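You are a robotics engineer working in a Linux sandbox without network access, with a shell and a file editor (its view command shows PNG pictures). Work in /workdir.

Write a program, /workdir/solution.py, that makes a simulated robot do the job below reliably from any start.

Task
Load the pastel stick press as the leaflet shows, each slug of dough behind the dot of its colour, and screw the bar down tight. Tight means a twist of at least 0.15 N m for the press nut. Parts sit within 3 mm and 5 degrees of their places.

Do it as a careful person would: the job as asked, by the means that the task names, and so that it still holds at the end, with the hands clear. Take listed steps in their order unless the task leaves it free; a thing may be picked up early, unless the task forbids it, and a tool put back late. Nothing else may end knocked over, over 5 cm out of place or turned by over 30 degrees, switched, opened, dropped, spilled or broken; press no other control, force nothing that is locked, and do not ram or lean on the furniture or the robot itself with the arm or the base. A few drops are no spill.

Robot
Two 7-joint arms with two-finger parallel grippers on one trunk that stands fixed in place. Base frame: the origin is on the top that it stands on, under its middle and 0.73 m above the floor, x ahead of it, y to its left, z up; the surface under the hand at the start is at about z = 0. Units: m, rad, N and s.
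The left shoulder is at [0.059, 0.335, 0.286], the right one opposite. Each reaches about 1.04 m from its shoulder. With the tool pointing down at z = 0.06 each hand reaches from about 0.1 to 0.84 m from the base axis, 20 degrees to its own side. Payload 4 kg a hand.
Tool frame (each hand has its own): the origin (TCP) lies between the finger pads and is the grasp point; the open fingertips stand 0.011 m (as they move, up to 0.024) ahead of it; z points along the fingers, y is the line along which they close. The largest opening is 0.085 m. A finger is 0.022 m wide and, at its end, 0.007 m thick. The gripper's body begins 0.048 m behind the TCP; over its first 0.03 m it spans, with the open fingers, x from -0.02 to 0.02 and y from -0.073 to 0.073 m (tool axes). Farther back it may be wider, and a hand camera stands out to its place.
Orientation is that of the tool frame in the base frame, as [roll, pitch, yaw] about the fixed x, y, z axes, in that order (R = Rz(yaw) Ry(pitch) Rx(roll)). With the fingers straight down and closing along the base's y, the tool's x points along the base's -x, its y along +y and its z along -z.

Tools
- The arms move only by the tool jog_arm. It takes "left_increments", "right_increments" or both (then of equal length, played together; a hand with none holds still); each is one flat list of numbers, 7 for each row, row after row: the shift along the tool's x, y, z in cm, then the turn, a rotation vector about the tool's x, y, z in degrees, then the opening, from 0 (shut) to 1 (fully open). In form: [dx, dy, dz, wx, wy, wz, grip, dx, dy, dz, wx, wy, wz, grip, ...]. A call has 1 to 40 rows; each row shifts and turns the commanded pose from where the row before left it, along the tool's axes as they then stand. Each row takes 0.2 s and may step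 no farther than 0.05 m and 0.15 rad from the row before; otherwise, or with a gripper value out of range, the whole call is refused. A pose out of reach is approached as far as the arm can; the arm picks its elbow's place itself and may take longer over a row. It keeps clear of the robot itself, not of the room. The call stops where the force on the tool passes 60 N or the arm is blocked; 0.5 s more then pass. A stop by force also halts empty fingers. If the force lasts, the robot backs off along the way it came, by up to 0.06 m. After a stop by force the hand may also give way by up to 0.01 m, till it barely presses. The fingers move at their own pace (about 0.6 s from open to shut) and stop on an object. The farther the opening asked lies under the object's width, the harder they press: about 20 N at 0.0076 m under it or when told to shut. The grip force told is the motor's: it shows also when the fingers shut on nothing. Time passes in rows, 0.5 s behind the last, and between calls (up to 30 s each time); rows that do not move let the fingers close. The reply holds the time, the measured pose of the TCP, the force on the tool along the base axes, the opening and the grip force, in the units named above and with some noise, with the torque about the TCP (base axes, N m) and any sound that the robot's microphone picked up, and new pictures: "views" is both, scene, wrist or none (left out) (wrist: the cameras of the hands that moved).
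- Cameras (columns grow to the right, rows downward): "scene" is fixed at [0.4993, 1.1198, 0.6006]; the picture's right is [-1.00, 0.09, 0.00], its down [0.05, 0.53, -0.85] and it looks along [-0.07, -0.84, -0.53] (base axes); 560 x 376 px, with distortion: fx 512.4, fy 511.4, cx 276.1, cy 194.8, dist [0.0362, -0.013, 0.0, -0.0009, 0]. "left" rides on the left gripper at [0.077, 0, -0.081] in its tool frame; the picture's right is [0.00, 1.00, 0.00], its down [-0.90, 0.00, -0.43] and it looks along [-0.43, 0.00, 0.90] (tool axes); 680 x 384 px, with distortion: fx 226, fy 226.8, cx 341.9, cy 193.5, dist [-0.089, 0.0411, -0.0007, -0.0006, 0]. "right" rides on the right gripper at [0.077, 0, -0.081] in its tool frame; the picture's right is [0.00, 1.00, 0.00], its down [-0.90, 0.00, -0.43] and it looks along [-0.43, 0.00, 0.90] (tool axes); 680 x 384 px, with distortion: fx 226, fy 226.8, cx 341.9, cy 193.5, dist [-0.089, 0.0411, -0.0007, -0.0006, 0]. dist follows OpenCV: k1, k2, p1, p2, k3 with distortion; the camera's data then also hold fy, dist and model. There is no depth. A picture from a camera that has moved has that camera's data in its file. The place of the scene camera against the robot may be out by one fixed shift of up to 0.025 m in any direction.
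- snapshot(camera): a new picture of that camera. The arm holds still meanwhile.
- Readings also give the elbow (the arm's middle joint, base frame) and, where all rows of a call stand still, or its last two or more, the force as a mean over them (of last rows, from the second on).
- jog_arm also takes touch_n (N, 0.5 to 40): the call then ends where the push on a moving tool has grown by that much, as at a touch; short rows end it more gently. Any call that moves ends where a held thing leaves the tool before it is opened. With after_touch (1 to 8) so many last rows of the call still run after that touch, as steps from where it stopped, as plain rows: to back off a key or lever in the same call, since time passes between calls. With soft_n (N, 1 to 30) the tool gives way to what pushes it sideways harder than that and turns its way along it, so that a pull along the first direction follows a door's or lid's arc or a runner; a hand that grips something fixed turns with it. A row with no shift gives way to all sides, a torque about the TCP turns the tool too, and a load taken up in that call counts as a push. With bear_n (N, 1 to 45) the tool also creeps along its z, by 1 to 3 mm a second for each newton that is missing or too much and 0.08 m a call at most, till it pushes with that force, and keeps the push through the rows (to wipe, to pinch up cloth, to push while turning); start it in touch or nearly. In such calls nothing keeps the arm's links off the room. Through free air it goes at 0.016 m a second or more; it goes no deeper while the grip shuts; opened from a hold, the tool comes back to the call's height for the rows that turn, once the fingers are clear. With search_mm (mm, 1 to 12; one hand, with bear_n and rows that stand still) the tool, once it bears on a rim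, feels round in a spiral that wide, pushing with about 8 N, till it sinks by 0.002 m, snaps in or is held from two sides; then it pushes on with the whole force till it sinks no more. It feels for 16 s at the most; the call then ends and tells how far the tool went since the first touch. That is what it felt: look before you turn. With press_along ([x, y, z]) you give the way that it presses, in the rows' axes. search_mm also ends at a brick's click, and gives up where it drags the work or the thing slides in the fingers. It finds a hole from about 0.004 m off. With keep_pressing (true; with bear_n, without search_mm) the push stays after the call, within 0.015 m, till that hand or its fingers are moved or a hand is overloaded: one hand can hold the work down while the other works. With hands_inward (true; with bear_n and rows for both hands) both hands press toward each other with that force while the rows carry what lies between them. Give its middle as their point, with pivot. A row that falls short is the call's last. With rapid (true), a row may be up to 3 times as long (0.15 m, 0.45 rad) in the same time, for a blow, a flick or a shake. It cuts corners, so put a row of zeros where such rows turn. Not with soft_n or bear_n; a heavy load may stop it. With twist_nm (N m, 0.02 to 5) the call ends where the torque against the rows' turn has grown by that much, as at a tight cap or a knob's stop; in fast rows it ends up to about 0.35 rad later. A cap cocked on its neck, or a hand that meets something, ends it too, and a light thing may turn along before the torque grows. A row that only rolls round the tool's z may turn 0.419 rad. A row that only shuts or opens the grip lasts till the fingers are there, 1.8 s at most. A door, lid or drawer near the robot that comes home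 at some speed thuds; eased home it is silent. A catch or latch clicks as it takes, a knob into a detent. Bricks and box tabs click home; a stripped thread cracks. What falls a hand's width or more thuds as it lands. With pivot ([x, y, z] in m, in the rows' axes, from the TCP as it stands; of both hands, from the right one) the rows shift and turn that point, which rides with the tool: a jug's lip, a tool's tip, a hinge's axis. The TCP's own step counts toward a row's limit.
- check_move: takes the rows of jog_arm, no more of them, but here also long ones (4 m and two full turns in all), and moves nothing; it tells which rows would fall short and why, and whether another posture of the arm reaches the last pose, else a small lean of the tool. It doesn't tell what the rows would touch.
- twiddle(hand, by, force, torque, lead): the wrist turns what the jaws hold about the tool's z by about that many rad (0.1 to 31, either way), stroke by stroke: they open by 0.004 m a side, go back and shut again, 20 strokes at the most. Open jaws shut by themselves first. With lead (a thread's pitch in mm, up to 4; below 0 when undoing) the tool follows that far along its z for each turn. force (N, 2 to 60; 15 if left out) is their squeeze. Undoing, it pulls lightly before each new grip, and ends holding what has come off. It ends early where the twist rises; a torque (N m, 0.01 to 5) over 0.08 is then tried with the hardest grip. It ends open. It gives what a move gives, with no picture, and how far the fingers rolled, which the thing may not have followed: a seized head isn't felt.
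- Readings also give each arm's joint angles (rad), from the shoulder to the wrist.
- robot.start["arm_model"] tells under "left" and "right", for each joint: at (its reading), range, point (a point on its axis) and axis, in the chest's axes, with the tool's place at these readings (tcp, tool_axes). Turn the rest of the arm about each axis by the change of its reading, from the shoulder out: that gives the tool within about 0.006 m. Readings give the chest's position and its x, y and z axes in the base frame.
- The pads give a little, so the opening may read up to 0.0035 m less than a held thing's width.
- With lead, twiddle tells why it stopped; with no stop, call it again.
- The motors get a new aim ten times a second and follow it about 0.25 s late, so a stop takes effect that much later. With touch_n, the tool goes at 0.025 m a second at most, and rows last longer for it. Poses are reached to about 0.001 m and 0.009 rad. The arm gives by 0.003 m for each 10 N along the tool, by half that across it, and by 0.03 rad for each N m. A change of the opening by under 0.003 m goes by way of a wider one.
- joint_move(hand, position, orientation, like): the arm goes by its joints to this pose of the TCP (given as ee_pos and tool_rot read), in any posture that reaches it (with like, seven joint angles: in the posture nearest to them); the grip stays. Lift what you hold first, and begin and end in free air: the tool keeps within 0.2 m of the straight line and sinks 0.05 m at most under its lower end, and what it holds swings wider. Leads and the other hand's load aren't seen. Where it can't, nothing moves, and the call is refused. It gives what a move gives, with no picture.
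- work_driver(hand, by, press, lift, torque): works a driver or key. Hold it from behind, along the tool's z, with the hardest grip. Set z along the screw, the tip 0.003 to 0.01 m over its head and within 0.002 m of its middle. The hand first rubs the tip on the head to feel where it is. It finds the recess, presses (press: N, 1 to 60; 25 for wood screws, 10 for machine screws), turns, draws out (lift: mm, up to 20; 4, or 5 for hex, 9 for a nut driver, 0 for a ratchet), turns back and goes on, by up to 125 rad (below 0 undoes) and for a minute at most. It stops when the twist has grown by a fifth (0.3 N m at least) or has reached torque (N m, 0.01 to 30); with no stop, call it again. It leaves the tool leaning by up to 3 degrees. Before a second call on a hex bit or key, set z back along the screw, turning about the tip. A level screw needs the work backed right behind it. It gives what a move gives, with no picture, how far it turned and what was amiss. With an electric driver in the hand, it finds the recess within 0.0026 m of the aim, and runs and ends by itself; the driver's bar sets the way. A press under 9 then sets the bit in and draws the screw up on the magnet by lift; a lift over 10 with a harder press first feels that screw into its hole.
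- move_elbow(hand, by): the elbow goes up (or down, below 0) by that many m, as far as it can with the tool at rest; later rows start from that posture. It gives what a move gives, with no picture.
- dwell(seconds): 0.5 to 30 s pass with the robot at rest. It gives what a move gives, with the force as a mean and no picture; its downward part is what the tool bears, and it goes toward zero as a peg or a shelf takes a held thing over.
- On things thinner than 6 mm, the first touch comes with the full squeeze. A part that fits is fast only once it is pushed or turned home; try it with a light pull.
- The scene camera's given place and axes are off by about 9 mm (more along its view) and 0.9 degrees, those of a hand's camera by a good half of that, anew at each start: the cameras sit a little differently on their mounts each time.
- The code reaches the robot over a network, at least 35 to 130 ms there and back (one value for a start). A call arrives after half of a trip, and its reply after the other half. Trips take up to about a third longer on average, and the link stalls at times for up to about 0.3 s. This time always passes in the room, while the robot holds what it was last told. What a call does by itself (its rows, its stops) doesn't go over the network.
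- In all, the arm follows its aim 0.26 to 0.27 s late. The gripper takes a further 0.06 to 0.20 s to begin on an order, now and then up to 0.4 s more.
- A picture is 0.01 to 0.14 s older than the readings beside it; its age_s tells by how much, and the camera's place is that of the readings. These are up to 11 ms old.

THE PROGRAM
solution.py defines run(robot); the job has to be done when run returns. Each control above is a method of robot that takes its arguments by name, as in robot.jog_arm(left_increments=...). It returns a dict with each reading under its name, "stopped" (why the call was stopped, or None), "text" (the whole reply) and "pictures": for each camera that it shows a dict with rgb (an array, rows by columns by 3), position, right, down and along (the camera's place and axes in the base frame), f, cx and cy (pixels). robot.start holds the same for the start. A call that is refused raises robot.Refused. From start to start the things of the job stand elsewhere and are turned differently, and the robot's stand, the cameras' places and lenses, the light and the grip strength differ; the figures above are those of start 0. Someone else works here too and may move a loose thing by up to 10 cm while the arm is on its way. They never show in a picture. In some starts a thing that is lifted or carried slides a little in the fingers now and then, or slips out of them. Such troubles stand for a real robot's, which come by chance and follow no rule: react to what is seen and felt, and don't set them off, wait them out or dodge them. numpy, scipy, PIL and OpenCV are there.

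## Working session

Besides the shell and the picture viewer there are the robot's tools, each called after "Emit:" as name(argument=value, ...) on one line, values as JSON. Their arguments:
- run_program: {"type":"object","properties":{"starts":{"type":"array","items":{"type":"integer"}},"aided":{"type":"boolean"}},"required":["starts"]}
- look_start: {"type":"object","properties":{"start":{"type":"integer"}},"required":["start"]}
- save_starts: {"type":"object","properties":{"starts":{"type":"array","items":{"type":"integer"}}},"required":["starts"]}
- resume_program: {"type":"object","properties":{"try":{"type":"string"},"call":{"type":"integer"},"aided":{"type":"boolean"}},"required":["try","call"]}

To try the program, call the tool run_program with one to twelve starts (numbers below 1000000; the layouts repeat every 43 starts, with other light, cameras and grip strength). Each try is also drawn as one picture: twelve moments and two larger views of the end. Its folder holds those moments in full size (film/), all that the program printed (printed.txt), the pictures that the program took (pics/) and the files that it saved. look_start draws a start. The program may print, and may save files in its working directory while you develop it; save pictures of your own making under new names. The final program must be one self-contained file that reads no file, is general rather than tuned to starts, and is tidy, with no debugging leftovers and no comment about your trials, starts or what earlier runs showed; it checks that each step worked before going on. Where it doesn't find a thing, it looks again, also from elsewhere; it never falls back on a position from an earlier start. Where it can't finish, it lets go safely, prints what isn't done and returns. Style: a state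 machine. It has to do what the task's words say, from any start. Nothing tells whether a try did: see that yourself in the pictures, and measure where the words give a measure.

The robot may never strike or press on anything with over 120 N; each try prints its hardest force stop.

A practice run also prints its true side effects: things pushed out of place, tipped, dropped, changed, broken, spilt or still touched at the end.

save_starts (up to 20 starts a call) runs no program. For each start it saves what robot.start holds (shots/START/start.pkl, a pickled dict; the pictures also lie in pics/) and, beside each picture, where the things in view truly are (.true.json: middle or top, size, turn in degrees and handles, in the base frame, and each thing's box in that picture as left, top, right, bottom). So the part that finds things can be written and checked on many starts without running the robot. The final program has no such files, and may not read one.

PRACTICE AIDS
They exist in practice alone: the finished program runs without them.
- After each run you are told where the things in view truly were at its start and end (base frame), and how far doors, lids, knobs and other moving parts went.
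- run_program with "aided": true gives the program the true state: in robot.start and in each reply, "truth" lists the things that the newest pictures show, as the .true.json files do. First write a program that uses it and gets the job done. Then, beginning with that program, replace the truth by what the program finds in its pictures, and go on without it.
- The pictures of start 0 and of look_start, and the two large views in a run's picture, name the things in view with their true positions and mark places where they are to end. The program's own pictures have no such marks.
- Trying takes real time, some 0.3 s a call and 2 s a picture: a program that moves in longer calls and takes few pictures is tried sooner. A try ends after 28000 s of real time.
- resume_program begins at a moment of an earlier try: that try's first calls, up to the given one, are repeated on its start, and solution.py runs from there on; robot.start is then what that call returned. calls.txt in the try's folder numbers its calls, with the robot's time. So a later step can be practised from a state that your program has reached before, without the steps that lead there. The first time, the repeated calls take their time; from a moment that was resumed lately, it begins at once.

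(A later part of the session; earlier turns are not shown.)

Emit:
run_program(starts=[86,88,89,90,92,93,94,96])

```text
start 86: the program ran to its end; ended at 1438 s after 494 calls; force stops 0; side effects: none; picture: runs/028_start86/film.png
truly, at the start (base frame, m): press base middle [0.422, 0.372, 0.067], turned -136.0 degrees; mould tube middle [0.685, 0.513, 0.034], turned -135.0 degrees; pastel dough slug middle [0.619, 0.556, 0.024], turned -136.0 degrees; rammer middle [0.338, 0.074, 0.022], turned -54.0 degrees; mould tube middle [0.404, 0.488, 0.03], turned 78.0 degrees; pastel dough slug middle [0.531, 0.535, 0.024], turned -136.0 degrees; rammer middle [0.275, 0.24, 0.022], turned 114.0 degrees; mould tube middle [0.409, 0.621, 0.03], turned -60.0 degrees; pastel dough slug middle [0.568, 0.571, 0.024], turned -136.0 degrees; rammer middle [0.219, 0.26, 0.022], turned -26.0 degrees; mould tube middle [0.697, 0.375, 0.03], turned -26.0 degrees; pastel dough slug middle [0.606, 0.607, 0.024], turned -136.0 degrees; rammer middle [0.232, 0.086, 0.022], turned 25.0 degrees; mould tube middle [0.767, 0.438, 0.03], turned 122.0 degrees; pastel dough slug middle [0.582, 0.52, 0.024], turned -136.0 degrees; rammer middle [0.343, 0.446, 0.022], turned -26.0 degrees
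truly, at the end (base frame, m): press base middle [0.422, 0.371, 0.067], turned -136.0 degrees; mould tube middle [0.395, 0.345, 0.046], turned -153.0 degrees; pastel dough slug middle [0.478, 0.424, 0.042], turned -151.0 degrees; rammer middle [0.423, 0.372, 0.084], turned -56.0 degrees; mould tube middle [0.423, 0.372, 0.046], turned 75.0 degrees; rammer middle [0.394, 0.345, 0.084], turned 157.0 degrees; mould tube middle [0.477, 0.424, 0.046], turned -166.0 degrees; pastel dough slug middle [0.422, 0.372, 0.042], turned -139.0 degrees; rammer middle [0.368, 0.318, 0.084], turned 32.0 degrees; mould tube middle [0.45, 0.398, 0.046], turned -24.0 degrees; rammer middle [0.45, 0.398, 0.084], turned 24.0 degrees; mould tube middle [0.367, 0.319, 0.046], turned 19.0 degrees; rammer middle [0.477, 0.424, 0.084], turned -28.0 degrees; yoke plate middle [0.423, 0.371, 0.051], turned -136.0 degrees; pressure bar middle [0.422, 0.372, 0.112], turned -136.0 degrees; press nut middle [0.503, 0.449, 0.126], turned -52.0 degrees
The press is loaded and both nuts are tight.

start 88: the program ran to its end; ended at 1474 s after 507 calls; force stops 0; side effects: none; picture: runs/028_start88/film.png
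truly, at the start (base frame, m): press base middle [0.672, -0.406, 0.067], turned -125.0 degrees; mould tube middle [0.732, -0.512, 0.03], turned -172.0 degrees; pastel dough slug middle [0.721, -0.674, 0.024], turned 136.0 degrees; rammer middle [0.39, -0.568, 0.022], turned 97.0 degrees; mould tube middle [0.513, -0.716, 0.03], turned 149.0 degrees; pastel dough slug middle [0.696, -0.587, 0.024], turned 136.0 degrees; rammer middle [0.493, -0.398, 0.022], turned 116.0 degrees; mould tube middle [0.798, -0.457, 0.03], turned 126.0 degrees; pastel dough slug middle [0.734, -0.623, 0.024], turned 136.0 degrees; rammer middle [0.591, -0.292, 0.022], turned -129.0 degrees; mould tube middle [0.55, -0.691, 0.03], turned 46.0 degrees; pastel dough slug middle [0.772, -0.659, 0.024], turned 136.0 degrees; rammer middle [0.457, -0.193, 0.022], turned 28.0 degrees; mould tube middle [0.556, -0.779, 0.03], turned -118.0 degrees; pastel dough slug middle [0.683, -0.638, 0.024], turned 136.0 degrees; rammer middle [0.318, -0.162, 0.022], turned 180.0 degrees
truly, at the end (base frame, m): press base middle [0.673, -0.406, 0.067], turned -125.0 degrees; mould tube middle [0.651, -0.437, 0.046], turned -178.0 degrees; pastel dough slug middle [0.717, -0.343, 0.042], turned -172.0 degrees; rammer middle [0.672, -0.406, 0.084], turned 92.0 degrees; mould tube middle [0.695, -0.374, 0.046], turned 142.0 degrees; pastel dough slug middle [0.694, -0.375, 0.042], turned 120.0 degrees; rammer middle [0.694, -0.374, 0.084], turned 111.0 degrees; mould tube middle [0.629, -0.468, 0.046], turned 16.0 degrees; pastel dough slug middle [0.673, -0.406, 0.042], turned 178.0 degrees; rammer middle [0.717, -0.343, 0.084], turned -135.0 degrees; mould tube middle [0.717, -0.343, 0.046], turned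 72.0 degrees; pastel dough slug middle [0.651, -0.437, 0.042], turned 27.0 degrees; rammer middle [0.629, -0.468, 0.084], turned 8.0 degrees; mould tube middle [0.672, -0.406, 0.046], turned -123.0 degrees; pastel dough slug middle [0.629, -0.467, 0.042], turned 129.0 degrees; rammer middle [0.65, -0.437, 0.084], turned 160.0 degrees
The press is loaded and both nuts are tight.

start 89: the program ran to its end; ended at 1427 s after 492 calls; force stops 0; side effects: none; picture: runs/028_start89/film.png
truly, at the start (base frame, m): press base middle [0.564, -0.452, 0.067], turned 141.0 degrees; mould tube middle [0.835, -0.455, 0.03], turned -15.0 degrees; pastel dough slug middle [0.721, -0.665, 0.024], turned 140.0 degrees; rammer middle [0.662, -0.336, 0.022], turned 154.0 degrees; mould tube middle [0.768, -0.391, 0.03], turned 72.0 degrees; pastel dough slug middle [0.691, -0.579, 0.024], turned 140.0 degrees; rammer middle [0.55, -0.303, 0.022], turned -17.0 degrees; mould tube middle [0.753, -0.446, 0.03], turned 88.0 degrees; pastel dough slug middle [0.731, -0.613, 0.024], turned 140.0 degrees; rammer middle [0.318, -0.188, 0.022], turned -20.0 degrees; mould tube middle [0.502, -0.847, 0.03], turned 60.0 degrees; pastel dough slug middle [0.77, -0.647, 0.024], turned 140.0 degrees; rammer middle [0.672, -0.24, 0.022], turned -51.0 degrees; mould tube middle [0.576, -0.733, 0.03], turned 174.0 degrees; pastel dough slug middle [0.681, -0.631, 0.024], turned 140.0 degrees; rammer middle [0.163, -0.386, 0.022], turned -133.0 degrees
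truly, at the end (base frame, m): press base middle [0.564, -0.452, 0.067], turned 141.0 degrees; mould tube middle [0.505, -0.405, 0.046], turned 170.0 degrees; pastel dough slug middle [0.624, -0.499, 0.042], turned 118.0 degrees; rammer middle [0.624, -0.5, 0.084], turned 160.0 degrees; mould tube middle [0.535, -0.429, 0.046], turned 94.0 degrees; pastel dough slug middle [0.595, -0.477, 0.042], turned 114.0 degrees; rammer middle [0.594, -0.476, 0.084], turned -22.0 degrees; mould tube middle [0.564, -0.452, 0.046], turned 88.0 degrees; pastel dough slug middle [0.564, -0.452, 0.042], turned 115.0 degrees; rammer middle [0.535, -0.428, 0.084], turned -14.0 degrees; mould tube middle [0.624, -0.5, 0.046], turned 166.0 degrees; pastel dough slug middle [0.534, -0.429, 0.042], turned 147.0 degrees; rammer middle [0.565, -0.452, 0.084], turned -45.0 degrees; mould tube middle [0.594, -0.476, 0.046], turned 178.0 degrees; pastel dough slug middle [0.505, -0.405, 0.042], turned 124.0 degrees; rammer middle [0.505, -0.405, 0.084], turned -141.0 degrees
The press is loaded and both nuts are tight.

start 90: the program ran to its end; ended at 2209 s after 638 calls; force stops 8, the hardest at 66 N; side effects: none; picture: runs/028_start90/film.png
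truly, at the start (base frame, m): press base middle [0.392, 0.468, 0.067], turned -135.0 degrees; mould tube middle [0.391, 0.592, 0.03], turned -145.0 degrees; pastel dough slug middle [0.582, 0.651, 0.024], turned -143.0 degrees; rammer middle [0.259, 0.477, 0.022], turned 150.0 degrees; mould tube middle [0.694, 0.526, 0.03], turned 21.0 degrees; pastel dough slug middle [0.493, 0.64, 0.024], turned -143.0 degrees; rammer middle [0.163, 0.137, 0.022], turned -18.0 degrees; mould tube middle [0.728, 0.557, 0.03], turned 87.0 degrees; pastel dough slug middle [0.534, 0.671, 0.024], turned -143.0 degrees; rammer middle [0.384, 0.184, 0.022], turned 132.0 degrees; mould tube middle [0.411, 0.714, 0.03], turned -77.0 degrees; pastel dough slug middle [0.575, 0.703, 0.024], turned -143.0 degrees; rammer middle [0.33, 0.186, 0.022], turned 40.0 degrees; mould tube middle [0.277, 0.596, 0.03], turned -78.0 degrees; pastel dough slug middle [0.541, 0.619, 0.024], turned -143.0 degrees; rammer middle [0.321, 0.099, 0.022], turned -160.0 degrees
truly, at the end (base frame, m): press base middle [0.392, 0.468, 0.067], turned -135.0 degrees; rammer middle [0.418, 0.496, 0.084], turned 150.0 degrees; rammer middle [0.393, 0.468, 0.084], turned 103.0 degrees; rammer middle [0.365, 0.441, 0.084], turned 72.0 degrees; rammer middle [0.33, 0.186, 0.022], turned 40.0 degrees; rammer middle [0.446, 0.522, 0.084], turned -159.0 degrees; yoke plate middle [0.392, 0.469, 0.051], turned -135.0 degrees; pressure bar middle [0.509, 0.357, 0.007], turned -142.0 degrees; press nut middle [0.35, 0.621, 0.007], turned -27.0 degrees; press nut middle [0.141, 0.393, 0.007], turned -126.0 degrees; rammer holder middle [0.29, 0.255, 0.01], turned -135.0 degrees; stick press leaflet middle [0.682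, 0.295, 0.133], turned -140.0 degrees
locate: the left arm stopped: stopped in row 22 (left hand): the force on the tool passed its limit at 60 N (the readings are from after the stop); the commanded pose is now the measured one
search: the left arm stopped: stopped in row 17 (left hand): the arm was blocked (hand on something outside); the commanded pose is now the measured one
search: no rammer is in view and in reach
search: the left arm stopped: stopped in row 20 (left hand): the arm was blocked (hand on something outside); the commanded pose is now the measured one
survey: the left arm stopped: stopped in row 4 (left hand): the force on the tool passed its limit at 60 N (the readings are from after the stop); the commanded pose is now the measured one
survey: the left arm stopped: stopped in row 15 (left hand): the force on the tool passed its limit at 64 N (the readings are from after the stop); the commanded pose is now the measured one
search: no rammer is in view and in reach
search: no rammer is in view and in reach
survey: the left arm stopped: stopped in row 6 (left hand): the force on the tool passed its limit at 66 N (the readings are from after the stop); the commanded pose is now the measured one
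search: the left arm stopped: stopped in row 10 (left hand): the force on the tool passed its limit at 60 N (the readings are from after the stop); the commanded pose is now the measured one
search: no rammer is in view and in reach
search: no rammer is in view and in reach
locate: the rammer needs another approach
search: no rammer is in view and in reach
search: the left arm stopped: stopped in row 5 (left hand): the force on the tool passed its limit at 60 N (the readings are from after the stop); the commanded pose is now the measured one
search: the left arm stopped: stopped in row 29 (left hand): the force on the tool passed its limit at 60 N (the readings are from after the stop); the commanded pose is now the measured one
survey: the left arm stopped: stopped in row 3 (left hand): the force on the tool passed its limit at 60 N (the readings are from after the stop); the commanded pose is now the measured one
Not done: rammer 5, bar, nut 1, nut 2, tightening the nuts

start 92: the program ran to its end; ended at 1346 s after 465 calls; force stops 0; side effects: none; picture: runs/028_start92/film.png
truly, at the start (base frame, m): press base middle [0.539, -0.459, 0.067], turned 137.0 degrees; mould tube middle [0.716, -0.369, 0.03], turned -79.0 degrees; pastel dough slug middle [0.717, -0.652, 0.024], turned 131.0 degrees; rammer middle [0.643, -0.359, 0.022], turned 22.0 degrees; mould tube middle [0.735, -0.417, 0.03], turned 169.0 degrees; pastel dough slug middle [0.701, -0.563, 0.024], turned 131.0 degrees; rammer middle [0.48, -0.262, 0.022], turned -70.0 degrees; mould tube middle [0.551, -0.773, 0.03], turned -42.0 degrees; pastel dough slug middle [0.735, -0.603, 0.024], turned 131.0 degrees; rammer middle [0.329, -0.213, 0.022], turned 136.0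 degrees; mould tube middle [0.664, -0.44, 0.03], turned 92.0 degrees; pastel dough slug middle [0.769, -0.642, 0.024], turned 131.0 degrees; rammer middle [0.523, -0.316, 0.022], turned -50.0 degrees; mould tube middle [0.61, -0.407, 0.03], turned 65.0 degrees; pastel dough slug middle [0.683, -0.613, 0.024], turned 131.0 degrees; rammer middle [0.459, -0.21, 0.022], turned 15.0 degrees
truly, at the end (base frame, m): press base middle [0.539, -0.459, 0.067], turned 137.0 degrees; mould tube middle [0.511, -0.433, 0.046], turned -72.0 degrees; pastel dough slug middle [0.594, -0.51, 0.042], turned 124.0 degrees; rammer middle [0.595, -0.511, 0.084], turned 25.0 degrees; mould tube middle [0.539, -0.459, 0.046], turned 172.0 degrees; pastel dough slug middle [0.567, -0.484, 0.042], turned 129.0 degrees; rammer middle [0.539, -0.459, 0.084], turned -67.0 degrees; mould tube middle [0.595, -0.511, 0.046], turned 65.0 degrees; pastel dough slug middle [0.538, -0.459, 0.042], turned 130.0 degrees; rammer middle [0.483, -0.407, 0.084], turned 139.0 degrees; mould tube middle [0.567, -0.485, 0.046], turned 95.0 degrees; pastel dough slug middle [0.511, -0.432, 0.042], turned 158.0 degrees; rammer middle [0.567, -0.485, 0.084], turned -47.0 degrees; mould tube middle [0.483, -0.407, 0.046], turned 68.0 degrees; pastel dough slug middle [0.484, -0.407, 0.042], turned 104.0 degrees; rammer middle [0.511, -0.433, 0.084], turned 18.0 degrees
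The press is loaded and both nuts are tight.

start 93: the program ran to its end; ended at 1419 s after 481 calls; force stops 0; side effects: none; picture: runs/028_start93/film.png
truly, at the start (base frame, m): press base middle [0.491, 0.519, 0.067], turned -136.0 degrees; mould tube middle [0.556, 0.729, 0.03], turned -18.0 degrees; pastel dough slug middle [0.687, 0.677, 0.024], turned -145.0 degrees; rammer middle [0.514, 0.211, 0.022], turned -30.0 degrees; mould tube middle [0.575, 0.789, 0.03], turned -80.0 degrees; pastel dough slug middle [0.597, 0.67, 0.024], turned -145.0 degrees; rammer middle [0.217, 0.286, 0.022], turned -79.0 degrees; mould tube middle [0.453, 0.718, 0.03], turned -47.0 degrees; pastel dough slug middle [0.64, 0.7, 0.024], turned -145.0 degrees; rammer middle [0.296, 0.575, 0.022], turned -33.0 degrees; mould tube middle [0.808, 0.556, 0.03], turned 86.0 degrees; pastel dough slug middle [0.682, 0.729, 0.024], turned -145.0 degrees; rammer middle [0.27, 0.238, 0.022], turned 167.0 degrees; mould tube middle [0.365, 0.606, 0.03], turned -65.0 degrees; pastel dough slug middle [0.644, 0.647, 0.024], turned -145.0 degrees; rammer middle [0.391, 0.166, 0.022], turned -95.0 degrees
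truly, at the end (base frame, m): press base middle [0.491, 0.519, 0.067], turned -136.0 degrees; mould tube middle [0.546, 0.572, 0.046], turned 112.0 degrees; pastel dough slug middle [0.546, 0.572, 0.042], turned -122.0 degrees; rammer middle [0.519, 0.546, 0.084], turned -31.0 degrees; mould tube middle [0.463, 0.493, 0.046], turned -80.0 degrees; pastel dough slug middle [0.518, 0.546, 0.042], turned -163.0 degrees; rammer middle [0.436, 0.466, 0.084], turned -35.0 degrees; mould tube middle [0.491, 0.519, 0.046], turned -48.0 degrees; pastel dough slug middle [0.492, 0.52, 0.042], turned -157.0 degrees; rammer middle [0.545, 0.572, 0.084], turned -33.0 degrees; pastel dough slug middle [0.463, 0.494, 0.042], turned -125.0 degrees; rammer middle [0.463, 0.493, 0.084], turned -164.0 degrees; mould tube middle [0.518, 0.545, 0.046], turned -67.0 degrees; pastel dough slug middle [0.436, 0.467, 0.042], turned -160.0 degrees; rammer middle [0.492, 0.519, 0.084], turned -96.0 degrees; yoke plate middle [0.491, 0.52, 0.051], turned -136.0 degrees
The press is loaded and both nuts are tight.

start 94: the program ran to its end; ended at 1688 s after 560 calls; force stops 0; side effects: none; picture: runs/028_start94/film.png
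truly, at the start (base frame, m): press base middle [0.428, 0.442, 0.067], turned -135.0 degrees; mould tube middle [0.685, 0.583, 0.034], turned -135.0 degrees; pastel dough slug middle [0.636, 0.616, 0.024], turned -138.0 degrees; rammer middle [0.276, 0.405, 0.022], turned -26.0 degrees; mould tube middle [0.354, 0.658, 0.03], turned -86.0 degrees; pastel dough slug middle [0.548, 0.597, 0.024], turned -138.0 degrees; rammer middle [0.319, 0.082, 0.022], turned -126.0 degrees; mould tube middle [0.722, 0.606, 0.03], turned -150.0 degrees; pastel dough slug middle [0.586, 0.632, 0.024], turned -138.0 degrees; rammer middle [0.22, 0.446, 0.022], turned -69.0 degrees; mould tube middle [0.712, 0.421, 0.03], turned 122.0 degrees; pastel dough slug middle [0.624, 0.667, 0.024], turned -138.0 degrees; rammer middle [0.342, 0.155, 0.022], turned -131.0 degrees; mould tube middle [0.51, 0.687, 0.03], turned -164.0 degrees; pastel dough slug middle [0.598, 0.581, 0.024], turned -138.0 degrees; rammer middle [0.255, 0.133, 0.022], turned 94.0 degrees
truly, at the end (base frame, m): press base middle [0.428, 0.442, 0.067], turned -135.0 degrees; mould tube middle [0.401, 0.415, 0.046], turned -135.0 degrees; pastel dough slug middle [0.481, 0.496, 0.042], turned -144.0 degrees; rammer middle [0.401, 0.416, 0.084], turned 3.0 degrees; mould tube middle [0.481, 0.496, 0.046], turned 161.0 degrees; rammer middle [0.481, 0.496, 0.084], turned -112.0 degrees; pastel dough slug middle [0.427, 0.442, 0.042], turned -141.0 degrees; rammer middle [0.374, 0.388, 0.084], turned -68.0 degrees; mould tube middle [0.454, 0.469, 0.046], turned 114.0 degrees; rammer middle [0.427, 0.442, 0.084], turned -131.0 degrees; mould tube middle [0.428, 0.442, 0.046], turned -161.0 degrees; pastel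 dough slug middle [0.373, 0.388, 0.042], turned -141.0 degrees; rammer middle [0.454, 0.47, 0.084], turned 94.0 degrees; yoke plate middle [0.427, 0.442, 0.051], turned 45.0 degrees; pressure bar middle [0.428, 0.442, 0.113], turned -135.0 degrees; press nut middle [0.507, 0.521, 0.126], turned -142.0 degrees
insert: the guide plate has left the fingers
insert: the bar has left the fingers
The press is loaded and both nuts are tight.

start 96: the program ran to its end; ended at 1370 s after 484 calls; force stops 0; side effects: none; picture: runs/028_start96/film.png
truly, at the start (base frame, m): press base middle [0.483, -0.398, 0.067], turned 135.0 degrees; mould tube middle [0.556, -0.744, 0.03], turned 107.0 degrees; pastel dough slug middle [0.662, -0.589, 0.024], turned 134.0 degrees; rammer middle [0.533, -0.293, 0.022], turned -162.0 degrees; mould tube middle [0.463, -0.65, 0.03], turned -39.0 degrees; pastel dough slug middle [0.641, -0.501, 0.024], turned 134.0 degrees; rammer middle [0.59, -0.353, 0.022], turned -99.0 degrees; mould tube middle [0.527, -0.699, 0.03], turned 113.0 degrees; pastel dough slug middle [0.677, -0.538, 0.024], turned 134.0 degrees; rammer middle [0.379, -0.055, 0.022], turned 159.0 degrees; mould tube middle [0.682, -0.33, 0.03], turned 169.0 degrees; pastel dough slug middle [0.713, -0.576, 0.024], turned 134.0 degrees; rammer middle [0.465, -0.252, 0.022], turned -172.0 degrees; mould tube middle [0.431, -0.622, 0.03], turned -125.0 degrees; pastel dough slug middle [0.626, -0.551, 0.024], turned 134.0 degrees; rammer middle [0.157, -0.304, 0.022], turned 71.0 degrees
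truly, at the end (base frame, m): press base middle [0.483, -0.398, 0.067], turned 135.0 degrees; mould tube middle [0.429, -0.344, 0.046], turned 110.0 degrees; pastel dough slug middle [0.537, -0.452, 0.042], turned 132.0 degrees; rammer middle [0.51, -0.424, 0.084], turned -163.0 degrees; mould tube middle [0.456, -0.372, 0.046], turned -37.0 degrees; pastel dough slug middle [0.51, -0.426, 0.042], turned 130.0 degrees; rammer middle [0.536, -0.452, 0.084], turned -99.0 degrees; mould tube middle [0.483, -0.398, 0.046], turned 113.0 degrees; pastel dough slug middle [0.483, -0.398, 0.042], turned 128.0 degrees; rammer middle [0.483, -0.397, 0.084], turned 145.0 degrees; pastel dough slug middle [0.457, -0.372, 0.042], turned 136.0 degrees; rammer middle [0.456, -0.372, 0.084], turned -157.0 degrees; mould tube middle [0.51, -0.425, 0.046], turned -123.0 degrees; pastel dough slug middle [0.429, -0.344, 0.042], turned 133.0 degrees; rammer middle [0.429, -0.344, 0.084], turned 11.0 degrees; yoke plate middle [0.483, -0.399, 0.051], turned 135.0 degrees
The press is loaded and both nuts are tight.
```

```bash
cd /workdir; cp -r dev/src tmp/src_028; ls runs/028_start90 runs/028_start90/film; ls runs/028_start90/pics | wc -l; grep -n -i "stopped" runs/028_start90/calls.txt | cut -c1-400 | grep -v -i "touch" | head -30; head -c 1500 runs/028_start90/calls.txt
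```

```text
runs/028_start90:
calls.txt
film
film.png
pics
printed.txt
solution.py

runs/028_start90/film:
00_0s.png
01_83s.png
02_144s.png
03_209s.png
04_323s.png
05_505s.png
06_793s.png
07_1037s.png
08_1292s.png
09_1512s.png
10_1877s.png
11_2209s.png
756
1 1.8 s jog_arm
2 7.1 s jog_arm
3 10.1 s jog_arm
4 13.6 s jog_arm
5 16.5 s jog_arm
6 19.8 s jog_arm
7 24.7 s jog_arm
8 27.8 s jog_arm
9 31.1 s jog_arm
10 34.4 s jog_arm
11 39.7 s jog_arm
12 41.7 s joint_move
13 44.6 s jog_arm
14 47.7 s jog_arm
15 50.4 s jog_arm
16 83.4 s jog_arm
17 87.9 s jog_arm
18 92.4 s jog_arm
19 96.9 s jog_arm
20 99.4 s jog_arm
21 102.1 s joint_move
22 105.1 s jog_arm
23 108.0 s jog_arm
24 110.9 s jog_arm
25 112.5 s jog_arm
26 115.2 s jog_arm
27 115.4 s check_move
28 118.5 s jog_arm
29 119.9 s jog_arm
30 121.2 s jog_arm
31 126.9 s jog_arm
32 129.3 s jog_arm
33 130.9 s jog_arm
34 132.6 s jog_arm
35 134.3 s jog_arm
36 137.0 s jog_arm
37 140.4 s jog_arm
38 144.4 s jog_arm
39 147.3 s jog_arm
40 150.1 s jog_arm
41 151.6 s jog_arm
42 154.3 s jog_arm
43 154.4 s check_move
44 157.5 s jog_arm
45 159.0 s jog_arm
46 160.3 s jog_arm
47 164.5 s jog_arm
48 166.8 s jog_arm
49 167.7 s jog_arm
50 168.6 s jog_arm
51 169.5 s jog_arm
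52 171.4 s jog_arm
53 172.7 s jog_arm
54 174.3 s jog_arm
55 177.1 s jog_arm
56 180.4 s jog_arm
57 183.2 s jog_arm
58 186.6 s jog_arm
59 189.6 s jog_arm
60 191.1 s jog_arm
61 193.8 s jog_arm
62 193.9 s check_move
63 197.0 s jog_arm
64 198.5 s jog_arm
65 199.8 s jog_arm
66 203.1 s jog_arm
67 205.2 s jog_arm
68 206.1 s jog_arm
69 207.0 s jog_arm
70 208.7 s jog_arm
71 210.0 s jog_arm
72 211.6 s jog_arm
73 214.4 s jog_arm
74 217.7 s jog_arm
75 220.8 s jog_arm
76 223.6 s jog_arm
77 226.5 s jog_arm
78 227.9 s jog_arm
79 230.6 s jog_arm
80 230.8 s chec
```

View /workdir/runs/028_start90/film.png

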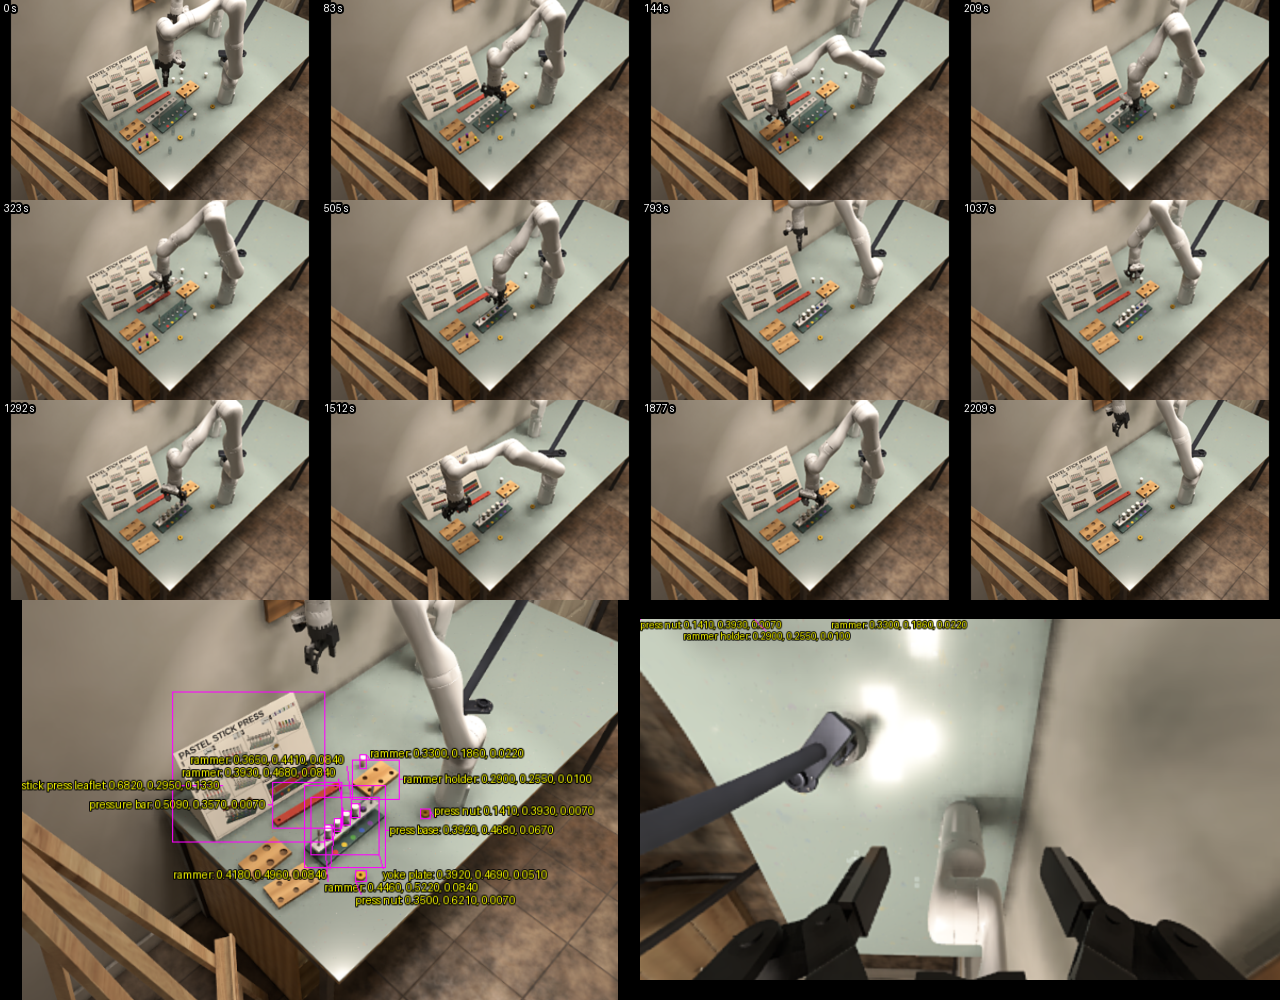

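```bash
cd /workdir; cat dev/src/20* dev/src/25*
```

```text
# ---------------------------------------------------------------- the arms

UPPER_ARM, FOREARM, WRIST_TO_TCP = 421.0, 314.3, 309.5
REACH_MIN, REACH_MAX = 255.0, 724.0       # shoulder to wrist
SWING_RADIUS = 265.0                      # the wrist passes its own shoulder at least this far off
JOINT_ROOM = vec(2.0, 2.1, 1, 2.6, 1.25, 1.95, 2.8)       # how far each joint is let turn


class Arm:
    """One arm: its readings, the pose it was last told, and what it can reach."""

    def __init__(self, link, name):
        self.link, self.name = link, name
        model = link.robot.start["arm_model"][name]
        chest = vec(*link.robot.start["chest position"])
        self.shoulder = 1000 * (chest + vec(*model["point"][0][:2], model["point"][1][2]))
        self.mirror = -np.sign(model["axis"][0][2])
        self.aim = self.pose
        self.home = self.folded(bearing(self.aim.at - self.shoulder))
        self.opening = self.gap
        self.lens, self.calibrated = Lens(), False
        self.first_view = View(link.pictures[name], self.lens, self.pose, self.gap)
        self.load = None               # what the hand holds, in the tool frame
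        self.stops = []                # the poses that it has travelled to

    def reading(self, key):
        return self.link.readings[f"{self.name}_{key}"]

    @property
    def pose(self):
        return Pose(1000 * vec(*self.reading("ee_pos")),
                    Rotation.from_euler("xyz", self.reading("tool_rot")).as_matrix())

    @property
    def gap(self):
        return 1000 * self.reading("finger_gap")

    # -- reach

    @staticmethod
    def wrist(pose):
        return pose.at - WRIST_TO_TCP * pose.axes[:, 2]

    def elbow(self, pose):
        """Where the elbow is when it stands upright over the line to the wrist."""
        span = self.wrist(pose) - self.shoulder
        length = np.clip(norm(span), 150.0, UPPER_ARM + FOREARM - 0.1)
        along = (length ** 2 + UPPER_ARM ** 2 - FOREARM ** 2) / (2 * length)
        ahead = unit(span)
        return self.shoulder + along * ahead + np.sqrt(UPPER_ARM ** 2 - along ** 2) * unit(UP - ahead[2] * ahead)

    def posture(self, pose):
        """The joint angles that reach pose with the elbow upright."""
        wrist, elbow = self.wrist(pose), self.elbow(pose)
        azimuth = bearing(wrist - self.shoulder)
        upper, fore = (np.arctan2(v @ heading(azimuth), v[2]) for v in (elbow - self.shoulder, wrist - elbow))
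        fore = upper + (fore - upper) % (2 * PI)
        rest = (yawed(azimuth) @ turn(vec(0, fore, 0))).T @ pose.axes
        twist = wrap(np.arctan2(rest[1, 2], rest[0, 2]), PI)
        rest = yawed(-twist) @ rest
        bend = np.arctan2(rest[0, 2], rest[2, 2])
        roll = bearing((turn(vec(0, -bend, 0)) @ rest)[:, 0])
        m = self.mirror
        return vec(-m * azimuth, upper, 0, fore - upper, -m * twist, bend, m * wrap(roll - PI))

    def reaches(self, pose):
        if not REACH_MIN <= norm(self.wrist(pose) - self.shoulder) <= REACH_MAX:
            return False
        joints = np.abs(self.posture(pose))
        return bool(np.all(joints < JOINT_ROOM))

    def drawn_in(self, pose):
        """The pose, shifted level toward the shoulder and stood more upright as far as is needed to reach it."""
        for _ in range(50):
            span = self.wrist(pose) - self.shoulder
            inward = -heading(bearing(span))
            pose = pose.shifted(inward * max(0, norm(span[:2]) - np.sqrt(REACH_MAX ** 2 - span[2] ** 2)))
            if abs(self.posture(pose)[5]) < JOINT_ROOM[5]:
                break
            pose = Pose(pose.at + 3 * inward, turn(-0.04 * lean_and_yaw(pose.axes)[0]) @ pose.axes)
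        return pose

    def folded(self, azimuth, radius=200):
        """A pose high up and close to the shoulder."""
        return Pose(at_height(self.shoulder + radius * heading(azimuth), 420), tool_axes(azimuth + PI))

    def swing(self, start, end):
        """Poses from start to end that pass round the shoulder and keep off the last joint's stop."""
        ends = []
        for pose in (start, end):
            wrist = self.wrist(pose) - self.shoulder
            lean, yaw = lean_and_yaw(pose.axes)
            roll = -self.mirror * self.posture(pose)[6]
            facing = roll + wrap(yaw - bearing(wrist) - PI - roll)
            ends.append(np.r_[wrist, yawed(-bearing(wrist)) @ lean, facing, min(norm(wrist[:2]), SWING_RADIUS)])
        fine = []
        for share in np.linspace(0, 1, 3 + int(norm(end.at - start.at) / 15 + 8 * abs(ends[1][6] - ends[0][6])))[1:-1]:
            mix = ends[0] + share * (ends[1] - ends[0])
            azimuth = bearing(mix[:3])
            wrist = heading(azimuth) * max(norm(mix[:2]), mix[7]) + UP * mix[2]
            axes = yawed(azimuth) @ turn(mix[3:6]) @ tool_axes(mix[6] + PI)
            fine.append(Pose(self.shoulder + wrist + WRIST_TO_TCP * axes[:, 2], axes))
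        return fine + [end]

    def balls(self, poses, gap, load=None):
        """For each pose, the centres of balls that fill the arm, the hand and its load; and their radii."""
        hand = hand_balls(round(gap))
        hand = hand + np.outer(np.clip(-0.06 * hand[:, 2], 0, 8), (0, 0, 0, 1))
        hand = np.vstack([hand, load.balls]) if load else hand
        centres = [np.vstack([pose.outer(hand[:, :3]), np.linspace([self.wrist(pose), self.shoulder], self.elbow(pose), 7)[1:].reshape(-1, 3)])
                   for pose in poses]
        return np.array(centres), np.r_[hand[:, 3], np.full(12, 50.0)]

    # -- moves

    def rows(self, path):
        rows, last = [], self.aim
        for goal in path:
            for pose in straight(last, goal, 49.0, 0.148):
                step = last.inverse() @ pose
                grip = np.clip(self.opening / FULL_GAP, 0, 1)
                rows.append((pose, [*(step.at / 10), *(turn_of(step.axes) / DEG), grip]))
                last = pose
        return rows

    def increments(self, rows):
        return {f"{self.name}_increments": [float(value) for _, row in rows for value in row]}

    def follow(self, path, look=False, **options):
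        """Moves along the poses. Gives whether a touch ended the move; any other stop is a Trouble."""
        rows = self.rows(path)
        for first in range(0, len(rows), 40):
            batch = rows[first:first + 40]
            views = "wrist" if look and first + 40 >= len(rows) else "none"
            reply = self.link.call("jog_arm", views=views, **self.increments(batch), **options)
            fault = reply["stopped"] or next((text for key, text in reply.items() if "out of reach" in key), None)
            settled = len(batch) > 3 and norm(batch[-1][0].at - batch[-3][0].at) < 11
            self.aim = self.pose if fault or "soft_n" in options else batch[-1][0].toward(self.pose, 0.5 * settled)
            if fault and "as was asked" in fault:
                return True
            if fault:
                raise Trouble(f"the {self.name} arm stopped: {fault}")
        return False

    def move(self, pose, pace=44.0, ease=2.0, **options):
        return self.follow(paced(self.aim, [pose], pace, min(pace, ease)), **options)

    def can_move(self, pose):
        reply = self.link.call("check_move", **self.increments(self.rows([pose])))
        return not any("fall short" in key for key in reply)

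    def set_opening(self, gap):
        self.opening = gap
        self.follow([self.aim] * 2)

    def twiddle(self, angle, torque, lead):
        """Turns what is between the fingers. Gives how far, and whether the twist has risen to the torque."""
        reply = self.link.call("twiddle", hand=self.name, by=angle, force=15, torque=torque, lead=lead)
        self.aim = self.pose
        return abs(reply.get("fingers rolled", 0)), "rose to the torque" in (reply["stopped"] or "")

    def view(self):
        """The picture that came with the last move, or a new one."""
        if self.name not in self.link.pictures:
            self.follow([self.aim], look=True)
        return View(self.link.pictures[self.name], self.lens, self.pose, self.gap, copy(self.load))

    @property
    def askew(self):
        """Whether the elbow has wandered from upright."""
        return (norm(1000 * vec(*self.reading("elbow")) - self.elbow(self.aim)) > 90
                or np.abs(self.posture(self.aim) - self.reading("joint angles"))[4:].max() > 0.3)

    def repose(self, pose):
        """Goes to the pose by the joints, with the elbow upright; the hand must be in free air. Gives whether it could."""
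        with suppress(Trouble):
            self.link.call("joint_move", hand=self.name, position=list(pose.at / 1000), like=list(self.posture(pose)),
                           orientation=list(Rotation.from_matrix(pose.axes).as_euler("xyz")))
            self.aim = self.pose
            return True
        return False

    def straighten(self):
        """Brings the elbow back upright: where the hand is, or else a little way toward the folded pose."""
        folded = self.folded(bearing(self.wrist(self.aim) - self.shoulder))
        way = [self.aim, *self.swing(self.aim, folded)]
        return any(self.repose(pose) for pose in way[::1 + len(way) // 4] + [folded] if self.reaches(pose))


class Link:
    """The robot's controls, with the newest readings and pictures."""

    def __init__(self, robot):
        self.robot = robot
        self.readings = dict(robot.start)
        self.pictures = robot.start["pictures"]

    def call(self, control, **arguments):
        try:
            reply = getattr(self.robot, control)(**arguments)
        except self.robot.Refused as refusal:
            raise Trouble(f"{control} was refused: {refusal}") from refusal
        self.readings.update(reply)
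        self.pictures = reply.get("pictures", {})
        return reply


# ---------------------------------------------------------------- planning

BITES = {TUBE: 24.0, PLATE: 8.0, RAMMER: 17.0, BAR: 11.5, NUT: 11.0, **dict.fromkeys(SLUGS, 14.0)}    # fingers' overlap
PITCHES = vec(0, -12, 12, -24, 24, -35, 35, -45, 45, -56, 56) * DEG
SPINS, FINE_SPINS = np.arange(0, 360, 15) * DEG, np.arange(0, 360, 6) * DEG
ROLLS = np.arange(-2.2, 2.3, 0.2)      # of the wrist while it turns a nut
HEIGHTS, BOWS = vec(80, 100, 125, 152, 190, 240, 300, 360), (0, 40, -40, 90, -90)      # of the ways that are tried
STEEPEST = -0.5                        # the fingers point down by at least this much
AMPLE = 30.0                           # more clearance than this is not worked out


@dataclass
class Plan:
    """How one part is to be picked up and where it is to be put."""
    arm: Arm
    grasp: Pose
    load: Thing        # the part in the tool frame
    width: float
    opening: float
    cost: float
    goal: Pose = None  # of the part
    staged: bool = False               # whether the goal is on the bench
    doubted: bool = False              # whether the part has been measured twice


def cheapest(plans):
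    return min(filter(None, plans), key=lambda plan: plan.cost, default=None)


class Planner:
    """Chooses grasps, ways and viewpoints that are in reach and clear of all that is known."""

    def __init__(self, bench, arms):
        self.bench, self.arms = bench, arms
        self.shunned = []              # arms and poses that have given trouble
        self.used_eyes = []

    def clearance(self, arm, poses, gap, load=None, ignore=(), alone=False):
        """For each pose, how far the arm and its load keep from all else; alone leaves out the other arm."""
        centres, radii = arm.balls(poses, gap, load)
        radii = np.broadcast_to(radii, centres.shape[:2])
        room = (self.leeway() - self.bench.overhang(centres)).min(-1)
        room[:, -12:] = np.inf
        room[centres[..., 2] < radii + 0.5] = 0
        for thing in self.bench.besides(*ignore) + self.bench.fixtures:
            near = norm(centres - thing.middle) < thing.shape.extent + radii + AMPLE
            near[:, -12:] &= thing.shape is not PEDESTAL
            room[near] = np.minimum(room[near], thing.distance(centres[near]))
        for other in () if alone else set(self.arms) - {arm}:
            (places,), sizes = other.balls([other.aim], other.gap)
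            bulky = radii > 15
            apart = norm(centres[bulky][:, None] - places) - sizes - 25
            room[bulky] = np.minimum(room[bulky], apart.min(1))
        return np.minimum((room - radii).min(1), AMPLE)

    def leeway(self):
        """How far a hand may pass beyond each side of the bench; it keeps off the side behind the leaflet."""
        sides = heading(bearing(self.bench.frame.axes[:, 0]) + np.arange(4) * PI / 2)
        for leaflet in self.bench.every(LEAFLET):
            return np.where(sides @ leaflet.axis < -0.6, -15.0, 160.0)
        return np.full(4, 130.0)

    def dislike(self, arm, pose):
        return sum(6 + 12 * (bad.angle_to(pose) < 0.45) for user, bad in self.shunned if user is arm and norm(bad.at - pose.at) < 65)

    # -- grasps

    @staticmethod
    def end_holds(part, pitch):
        """Holds on the part's upper end, with the fingers at this pitch to its axis: spot, axes, width and cost."""
        shape = part.shape
        depth = BITES[shape] - 8
        for end, height in ((np.eye(3), shape.height - depth), (turn(vec(PI, 0, 0)), depth)):
            frame = part.pose.axes @ end
            if frame[2, 2] < (0.5 if shape.headed and height == depth else -0.4):
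                continue
            if not shape.round:
                yield from ((part.pose.outer(vec(x, 0, height)), frame @ tool_axes(spin, pitch), shape.width, abs(x) / 10)
                            for spin in (0, PI) for x in range(-45, 46, 15))
                continue
            frame = frame @ yawed(bearing(frame[2]))
            height = max(height, 7.0)
            yield from ((part.pose.outer(UP * height), frame @ tool_axes(spin, pitch), 2 * shape.radius(height), 0)
                        for spin in (SPINS if abs(pitch) < 30 * DEG else FINE_SPINS))

    @staticmethod
    def body_holds(part, pitch):
        """Holds from above on a toppled part: across it, or on both its ends."""
        shape = part.shape
        side = unit(np.cross(UP, part.axis))
        frame = np.array([part.axis, side, np.cross(part.axis, side)]).T
        for flip in (0, PI):
            for share in (0.2, 0.5, 0.85) if not shape.headed else (0.3, 0.7, 0.85):
                height = share * shape.height
                yield part.pose.outer(UP * height), frame @ tool_axes(flip, pitch), 2 * shape.radius(height), 4 * abs(share - 0.5)
            for off in (0, -6, 6):
                yield part.middle + off * side, frame @ tool_axes(flip + PI / 2, pitch), shape.height, 6 + abs(off) / 2

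    def grasps(self, arm, part, holds):
        """Those of the holds that this arm can take, the easiest first."""
        shape, plans = part.shape, []
        for spot, axes, width, cost in holds:
            grasp = Pose(spot - (fingertip(width) - 8) * axes[:, 2], axes)
            corners = grasp.outer(np.array([(a, b * (width / 2 + 11), fingertip(width)) for a in (-11, 11) for b in (-1, 1)]))
            floor = np.minimum(self.bench.ground(corners), spot[2] - 5) if shape.round else 0.0
            lift = max(0.0, np.max(floor + 2 - corners[:, 2]))
            grasp = grasp.shifted(UP * lift)
            if lift < 9 and axes[2, 2] < STEEPEST and arm.reaches(grasp) and arm.reaches(grasp.shifted(UP * 100)):
                held = grasp.inverse() @ part.pose
                if not shape.headed and held.axes[2, 2] > 0:
                    held = held @ Pose(UP * shape.height, turn(vec(PI, 0, 0)))
                cost += lift / 2 + self.dislike(arm, grasp) + self.strain(arm, grasp) + 0.8 * arm.aim.angle_to(grasp)
                plans.append(Plan(arm, grasp, Thing(shape, held), width, width, cost))
        options = []
        for width in {plan.width for plan in plans}:
            alike = [plan for plan in plans if plan.width == width]
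            for spare in (12.0, 7.0, 3.5):
                rooms = self.clearance(arm, [plan.grasp for plan in alike], width + 2 * spare, ignore=[part], alone=True)
                options += [replace(plan, opening=width + 2 * spare, cost=plan.cost + 30 / min(room, spare))
                            for plan, room in zip(alike, rooms) if room > 1]
        return sorted(options, key=lambda plan: plan.cost)

    @staticmethod
    def strain(arm, pose):
        """Grows as a pose nears the limits of the arm."""
        span, joints = norm(arm.wrist(pose) - arm.shoulder), np.abs(arm.posture(pose))
        return max(0, span - 690, 290 - span) / 8 + 8 * max(0, joints[6] - 2.4) + 2 * joints[4]

    def puttings(self, plan, goal, part):
        """The plan completed with each turn of the goal in which the hand can put its load there."""
        arm, options = plan.arm, []
        for spin in SPINS if plan.load.shape.round else (0, PI):
            turned = Pose(goal.at, yawed(spin) @ goal.axes)
            pose = turned @ plan.load.pose.inverse()
            if pose.axes[2, 2] < STEEPEST and arm.reaches(pose) and arm.reaches(Pose(at_height(pose.at, 185), pose.axes)):
                cost = self.dislike(arm, pose) + self.strain(arm, pose) + 0.2 * abs(arm.posture(pose)[6] - arm.posture(plan.grasp)[6])
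                cost += 2 * abs(pose.axes[:, 1] @ self.bench.base.pose.axes[:, 0])       # fingers beside the row of studs
                if turned.axes[2, 2] < 0.2:
                    cost += self.regrasp_cost(turned)
                options.append((turned, pose, cost))
        rooms = self.clearance(arm, [pose for _, pose, _ in options], plan.width + 10, None, [part], True) if options else []
        return [replace(plan, goal=turned, cost=plan.cost + cost + 30 / min(room, 10))
                for (turned, _, cost), room in zip(options, rooms) if room > 1]

    def regrasp_cost(self, pose):
        """How awkward it would be for the working arm to come at the top end of a part that lies so."""
        out, axis = at_height(pose.at - self.arms[0].shoulder, 0), pose.axes[:, 2]
        return 15 * norm(np.cross(unit(out), axis)) + max(abs(norm(out + 230 * axis) - 520) - 120, 0) / 5

    def transfer(self, part, holds, goals):
        """The best plan to take the part by one of holds(part, pitch) and bring it to one of goals(plan), or None."""
        best = None
        for rank, arm in enumerate(self.arms):
            for pitch in PITCHES:
                toll = 35 * rank + abs(pitch) / DEG / 5
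                if best and best.cost < toll + 6:
                    break
                for plan in self.grasps(arm, part, holds(part, pitch))[:1 if part.upright else 4]:
                    plan.cost += toll
                    options = [option for goal in goals(plan) for option in self.puttings(plan, goal, part)]
                    best = cheapest([best, *options])
        return best

    def free_spots(self, near):
        """A few clear places on the bench, in easy reach of the working arm."""
        spots = self.bench.spots(near, 1000, 20)
        span = norm((spots - self.arms[0].shoulder)[:, :2])
        merit = 40 + np.minimum(self.bench.room(spots + UP * 8), 80) - norm(spots - near) / 20
        merit *= (span > 290) & (span < 620) & (self.bench.overhang(spots).max(-1) < -70) & (norm(spots) > 200)
        return spots[peaks(spots, merit, 4, 80)]

    @staticmethod
    def laid(plan, spot):
        """The pose in which the plan's load lies on its side at the spot, with the hand as upright as may be."""
        shape, axis = plan.load.shape, plan.load.axis
        tipped = 20 * DEG * (shape is NUT)             # a nut would roll: it is let fall on its hub
        up = unit(-UP + axis[2] * axis) * np.cos(tipped) + axis * np.sin(tipped)
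        axes = TOOL_DOWN @ turn(turn_between(up, -UP)) @ plan.load.pose.axes
        return Pose(spot + UP * (shape.width / 2 + 4 + 25 * tipped) - axes @ shape.middle, axes)

    def plan(self, part, step):
        """Straight onto the press where that is possible; else to a place on the bench that brings it nearer."""
        if part.upright or not part.shape.round:
            plan = self.transfer(part, self.end_holds, lambda _: [self.bench.base.pose @ level_pose(step.x, 0, step.release)])
            if plan or not part.shape.round:
                return plan
        spots = self.free_spots(part.middle)
        plan = self.transfer(part, self.end_holds, lambda _: [level_pose(*spot[:2], 3) for spot in spots])
        if not part.upright and (not plan or plan.cost > 40):
            holds = self.end_holds if part.axis[2] < -0.8 else self.body_holds
            other = self.transfer(part, holds, lambda plan: [self.laid(plan, spot) for spot in spots])
            plan = cheapest([plan, other and replace(other, cost=other.cost + 25)])
        return plan and replace(plan, staged=True, cost=plan.cost + 30)

    def shelving(self, plan, part):
        """A plan to put the held part back on the bench, or None."""
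        goals = [plan.grasp @ plan.load.pose]
        if part.shape.round:
            goals = [Pose(at_height(spot, plan.goal.at[2] if plan.staged else 3), plan.goal.axes)
                     for spot in self.free_spots(plan.arm.aim.at)]
        return cheapest(option for goal in goals for option in self.puttings(replace(plan, staged=True), goal, part))

    def stroke(self, nut, arms):
        """The arm with which to turn a nut, and the poses of its longest clear stroke, in the sense of screwing down."""
        options = []
        for rank, arm in enumerate(arms):
            azimuth = bearing(nut.middle - arm.shoulder)
            for lean in vec(0, -1.5, 1.5, -3, 3, -4, 4, -5, 5, -6, 6):
                frame = Pose(nut.middle, turn(heading(azimuth + PI / 2) * lean * DEG))
                poses = [frame @ Pose(UP * (fingertip(NUT.width) - 3), tool_axes(azimuth + PI - roll)) for roll in ROLLS]
                runs, _ = ndimage.label(self.clearance(arm, poses, NUT.width + 12, None, self.bench.every(BAR, NUT), True) > 3)
                poses = [pose for pose, run in zip(poses, runs) if run == 1 + np.bincount(runs, minlength=2)[1:].argmax()]
                if len(poses) > 3 and REACH_MIN - 8 < norm(arm.wrist(poses[0]) - arm.shoulder) < REACH_MAX:
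                    cost = 7 * abs(lean) + 60 * rank + 100 / len(poses) + self.dislike(arm, poses[0])
                    options.append((cost, arm, poses))
        if not options:
            raise Trouble("there is no room to turn the nut")
        return min(options, key=lambda option: option[0])[1:]

    # -- ways

    def leg(self, arm, start, goal):
        """The lowest clear way from start to goal, or None; a load goes round things rather than over them."""
        gap, ways = max(arm.gap, arm.opening), []
        end_rooms = self.clearance(arm, [start, goal], gap, arm.load) - 1
        hanging = 25 if not arm.load else 25 + arm.load.shape.height - BITES[arm.load.shape]
        side = unit(np.cross(UP, goal.at - start.at))
        choices = [(height, bow) for height in hanging + HEIGHTS for bow in BOWS]
        for height, bow in choices if arm.load else sorted(choices, key=lambda choice: abs(choice[1])):
            ends = [Pose(at_height(pose.at, max(height, pose.at[2])), pose.axes) for pose in (start, goal)]
            direct = [ends[0], *arm.swing(*ends)]
            bends = bow * np.sin(np.linspace(0, PI, len(direct)))
            way = [arm.drawn_in(pose.shifted(bend * side)) for pose, bend in zip(direct, bends)]
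            if bow and not all(arm.reaches(pose) for pose in way[1:-1]):
                continue
            gone = norm((np.array([pose.at for pose in way])[:, None] - [start.at, goal.at])[..., :2])
            rooms = self.clearance(arm, way, gap, arm.load)
            if np.all(rooms >= np.minimum(14, (np.maximum(end_rooms, 2) + gone / 6).min(1))):
                return way + [goal]
            ways.append((rooms.min(), way))
        room, way = max(ways, key=lambda option: option[0])
        return way + [goal] if room >= min(0, end_rooms[0]) else None

    def route(self, arm, goal):
        """A clear way from where the hand is to the goal; where it is hemmed in, back by its last stops."""
        way, start = [], arm.aim
        for stop in [*arm.stops[:-8:-1], goal]:
            if leg := self.leg(arm, start, goal):
                return way + leg
            if leg := self.leg(arm, start, stop):
                way, start = way + leg, stop
        raise Trouble(f"the {arm.name} hand has no clear way")

    def parking(self, arm, other, target):
        """A pose high over the bench, out of the other arm's way to the target."""
        poses = [arm.folded(azimuth, radius) for azimuth in np.arange(-100, 101, 10) * DEG for radius in (200, 300, 400)]
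        rooms = self.clearance(arm, poses, FULL_GAP, alone=True)
        lane = np.linspace(other.shoulder, target, 8)[:, :2]
        return max(zip(poses, rooms), key=lambda option: norm(option[0].at[:2] - lane).min() + 30 * option[1])[0]

    # -- viewpoints

    def circuit(self, arm, target):
        """Poses that show the target from all round."""
        facings = bearing(target - arm.shoulder) + vec(40, 135, 225, 320) * DEG
        return self.tour(arm, [pose for yaw in facings for pose in self.viewpoints(arm, target, tool_axes(yaw), [(0, 26)])])

    @staticmethod
    def tour(arm, poses):
        """The poses in an order that saves the arm some way."""
        tour, poses = [arm.aim], list(poses)
        while poses:
            here = arm.posture(tour[-1])
            tour.append(poses.pop(np.argmin([norm(arm.posture(pose) - here) for pose in poses])))
        return tour[1:]

    def stations(self, arm, spots, count, centre, within):
        """Poses high over the bench and near centre that together show the spots best, away from those used before."""
        camera = arm.first_view
        poses = [Pose(at_height(arm.shoulder + radius * heading(azimuth), 325), tool_axes(azimuth + roll))
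                 for radius in (290, 400, 510, 620) for azimuth in np.arange(-PI / 2, PI / 2, 90 / radius)
                 for roll in vec(35, 90, 180, 270, 325) * DEG]
        poses = [pose for pose in poses if norm((pose.at - centre)[:2]) < within]
        poses = [pose for pose, room in zip(poses, self.clearance(arm, poses, FULL_GAP))
                 if room > 15 and not self.dislike(arm, pose)]
        cameras = [camera.taken_from(pose) for pose in poses]
        covers, eyes = np.array([each.cover(spots) for each in cameras]), np.array([each.eye.at for each in cameras])
        fresh = np.prod([np.where(norm(eyes - eye) < 40, 0.7, 1) for eye in self.used_eyes], 0) * np.ones(len(poses))
        chosen, total = [], 1.0
        for _ in range(min(count, len(poses))):
            best = np.argmax(fresh * (covers / total ** 2).sum(1))
            chosen.append(poses[best])
            self.used_eyes.append(eyes[best])
            total = total + covers[best]
            fresh *= np.minimum(norm(eyes - eyes[best]) / 150, 1)
        return self.tour(arm, chosen)

    def viewpoints(self, arm, target, axes, sights):
        """Poses with about these axes that show the target from close by, along each (sideways, forward) sight."""
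        chosen = []
        for sideways, forward in sights:
            options = []
            for distance in (175, 215, 260, 320):
                for share in (1, 0.6, 0.25):
                    for pitch in (0, -0.3, 0.3, -0.6, 0.6):
                        leaning = axes @ turn(vec(0, pitch, 0))
                        sight = unit(vec(-np.tan(forward * DEG), np.tan(share * sideways * DEG), 1))
                        pose = Pose(target - leaning @ (CAMERA_MOUNT.at + distance * sight), leaning)
                        if pose.at[2] > 105 and leaning[2, 2] < -0.6 and arm.reaches(pose):
                            options.append((distance / 100 + 2 * (1 - share) + 2 * abs(pitch) + self.dislike(arm, pose), pose))
            poses = [pose for _, pose in sorted(options, key=lambda option: option[0])]
            rooms = self.clearance(arm, poses, arm.opening, arm.load) if poses else []
            chosen += [pose for pose, room in zip(poses, rooms) if room > 14][:1]
        return chosen
```

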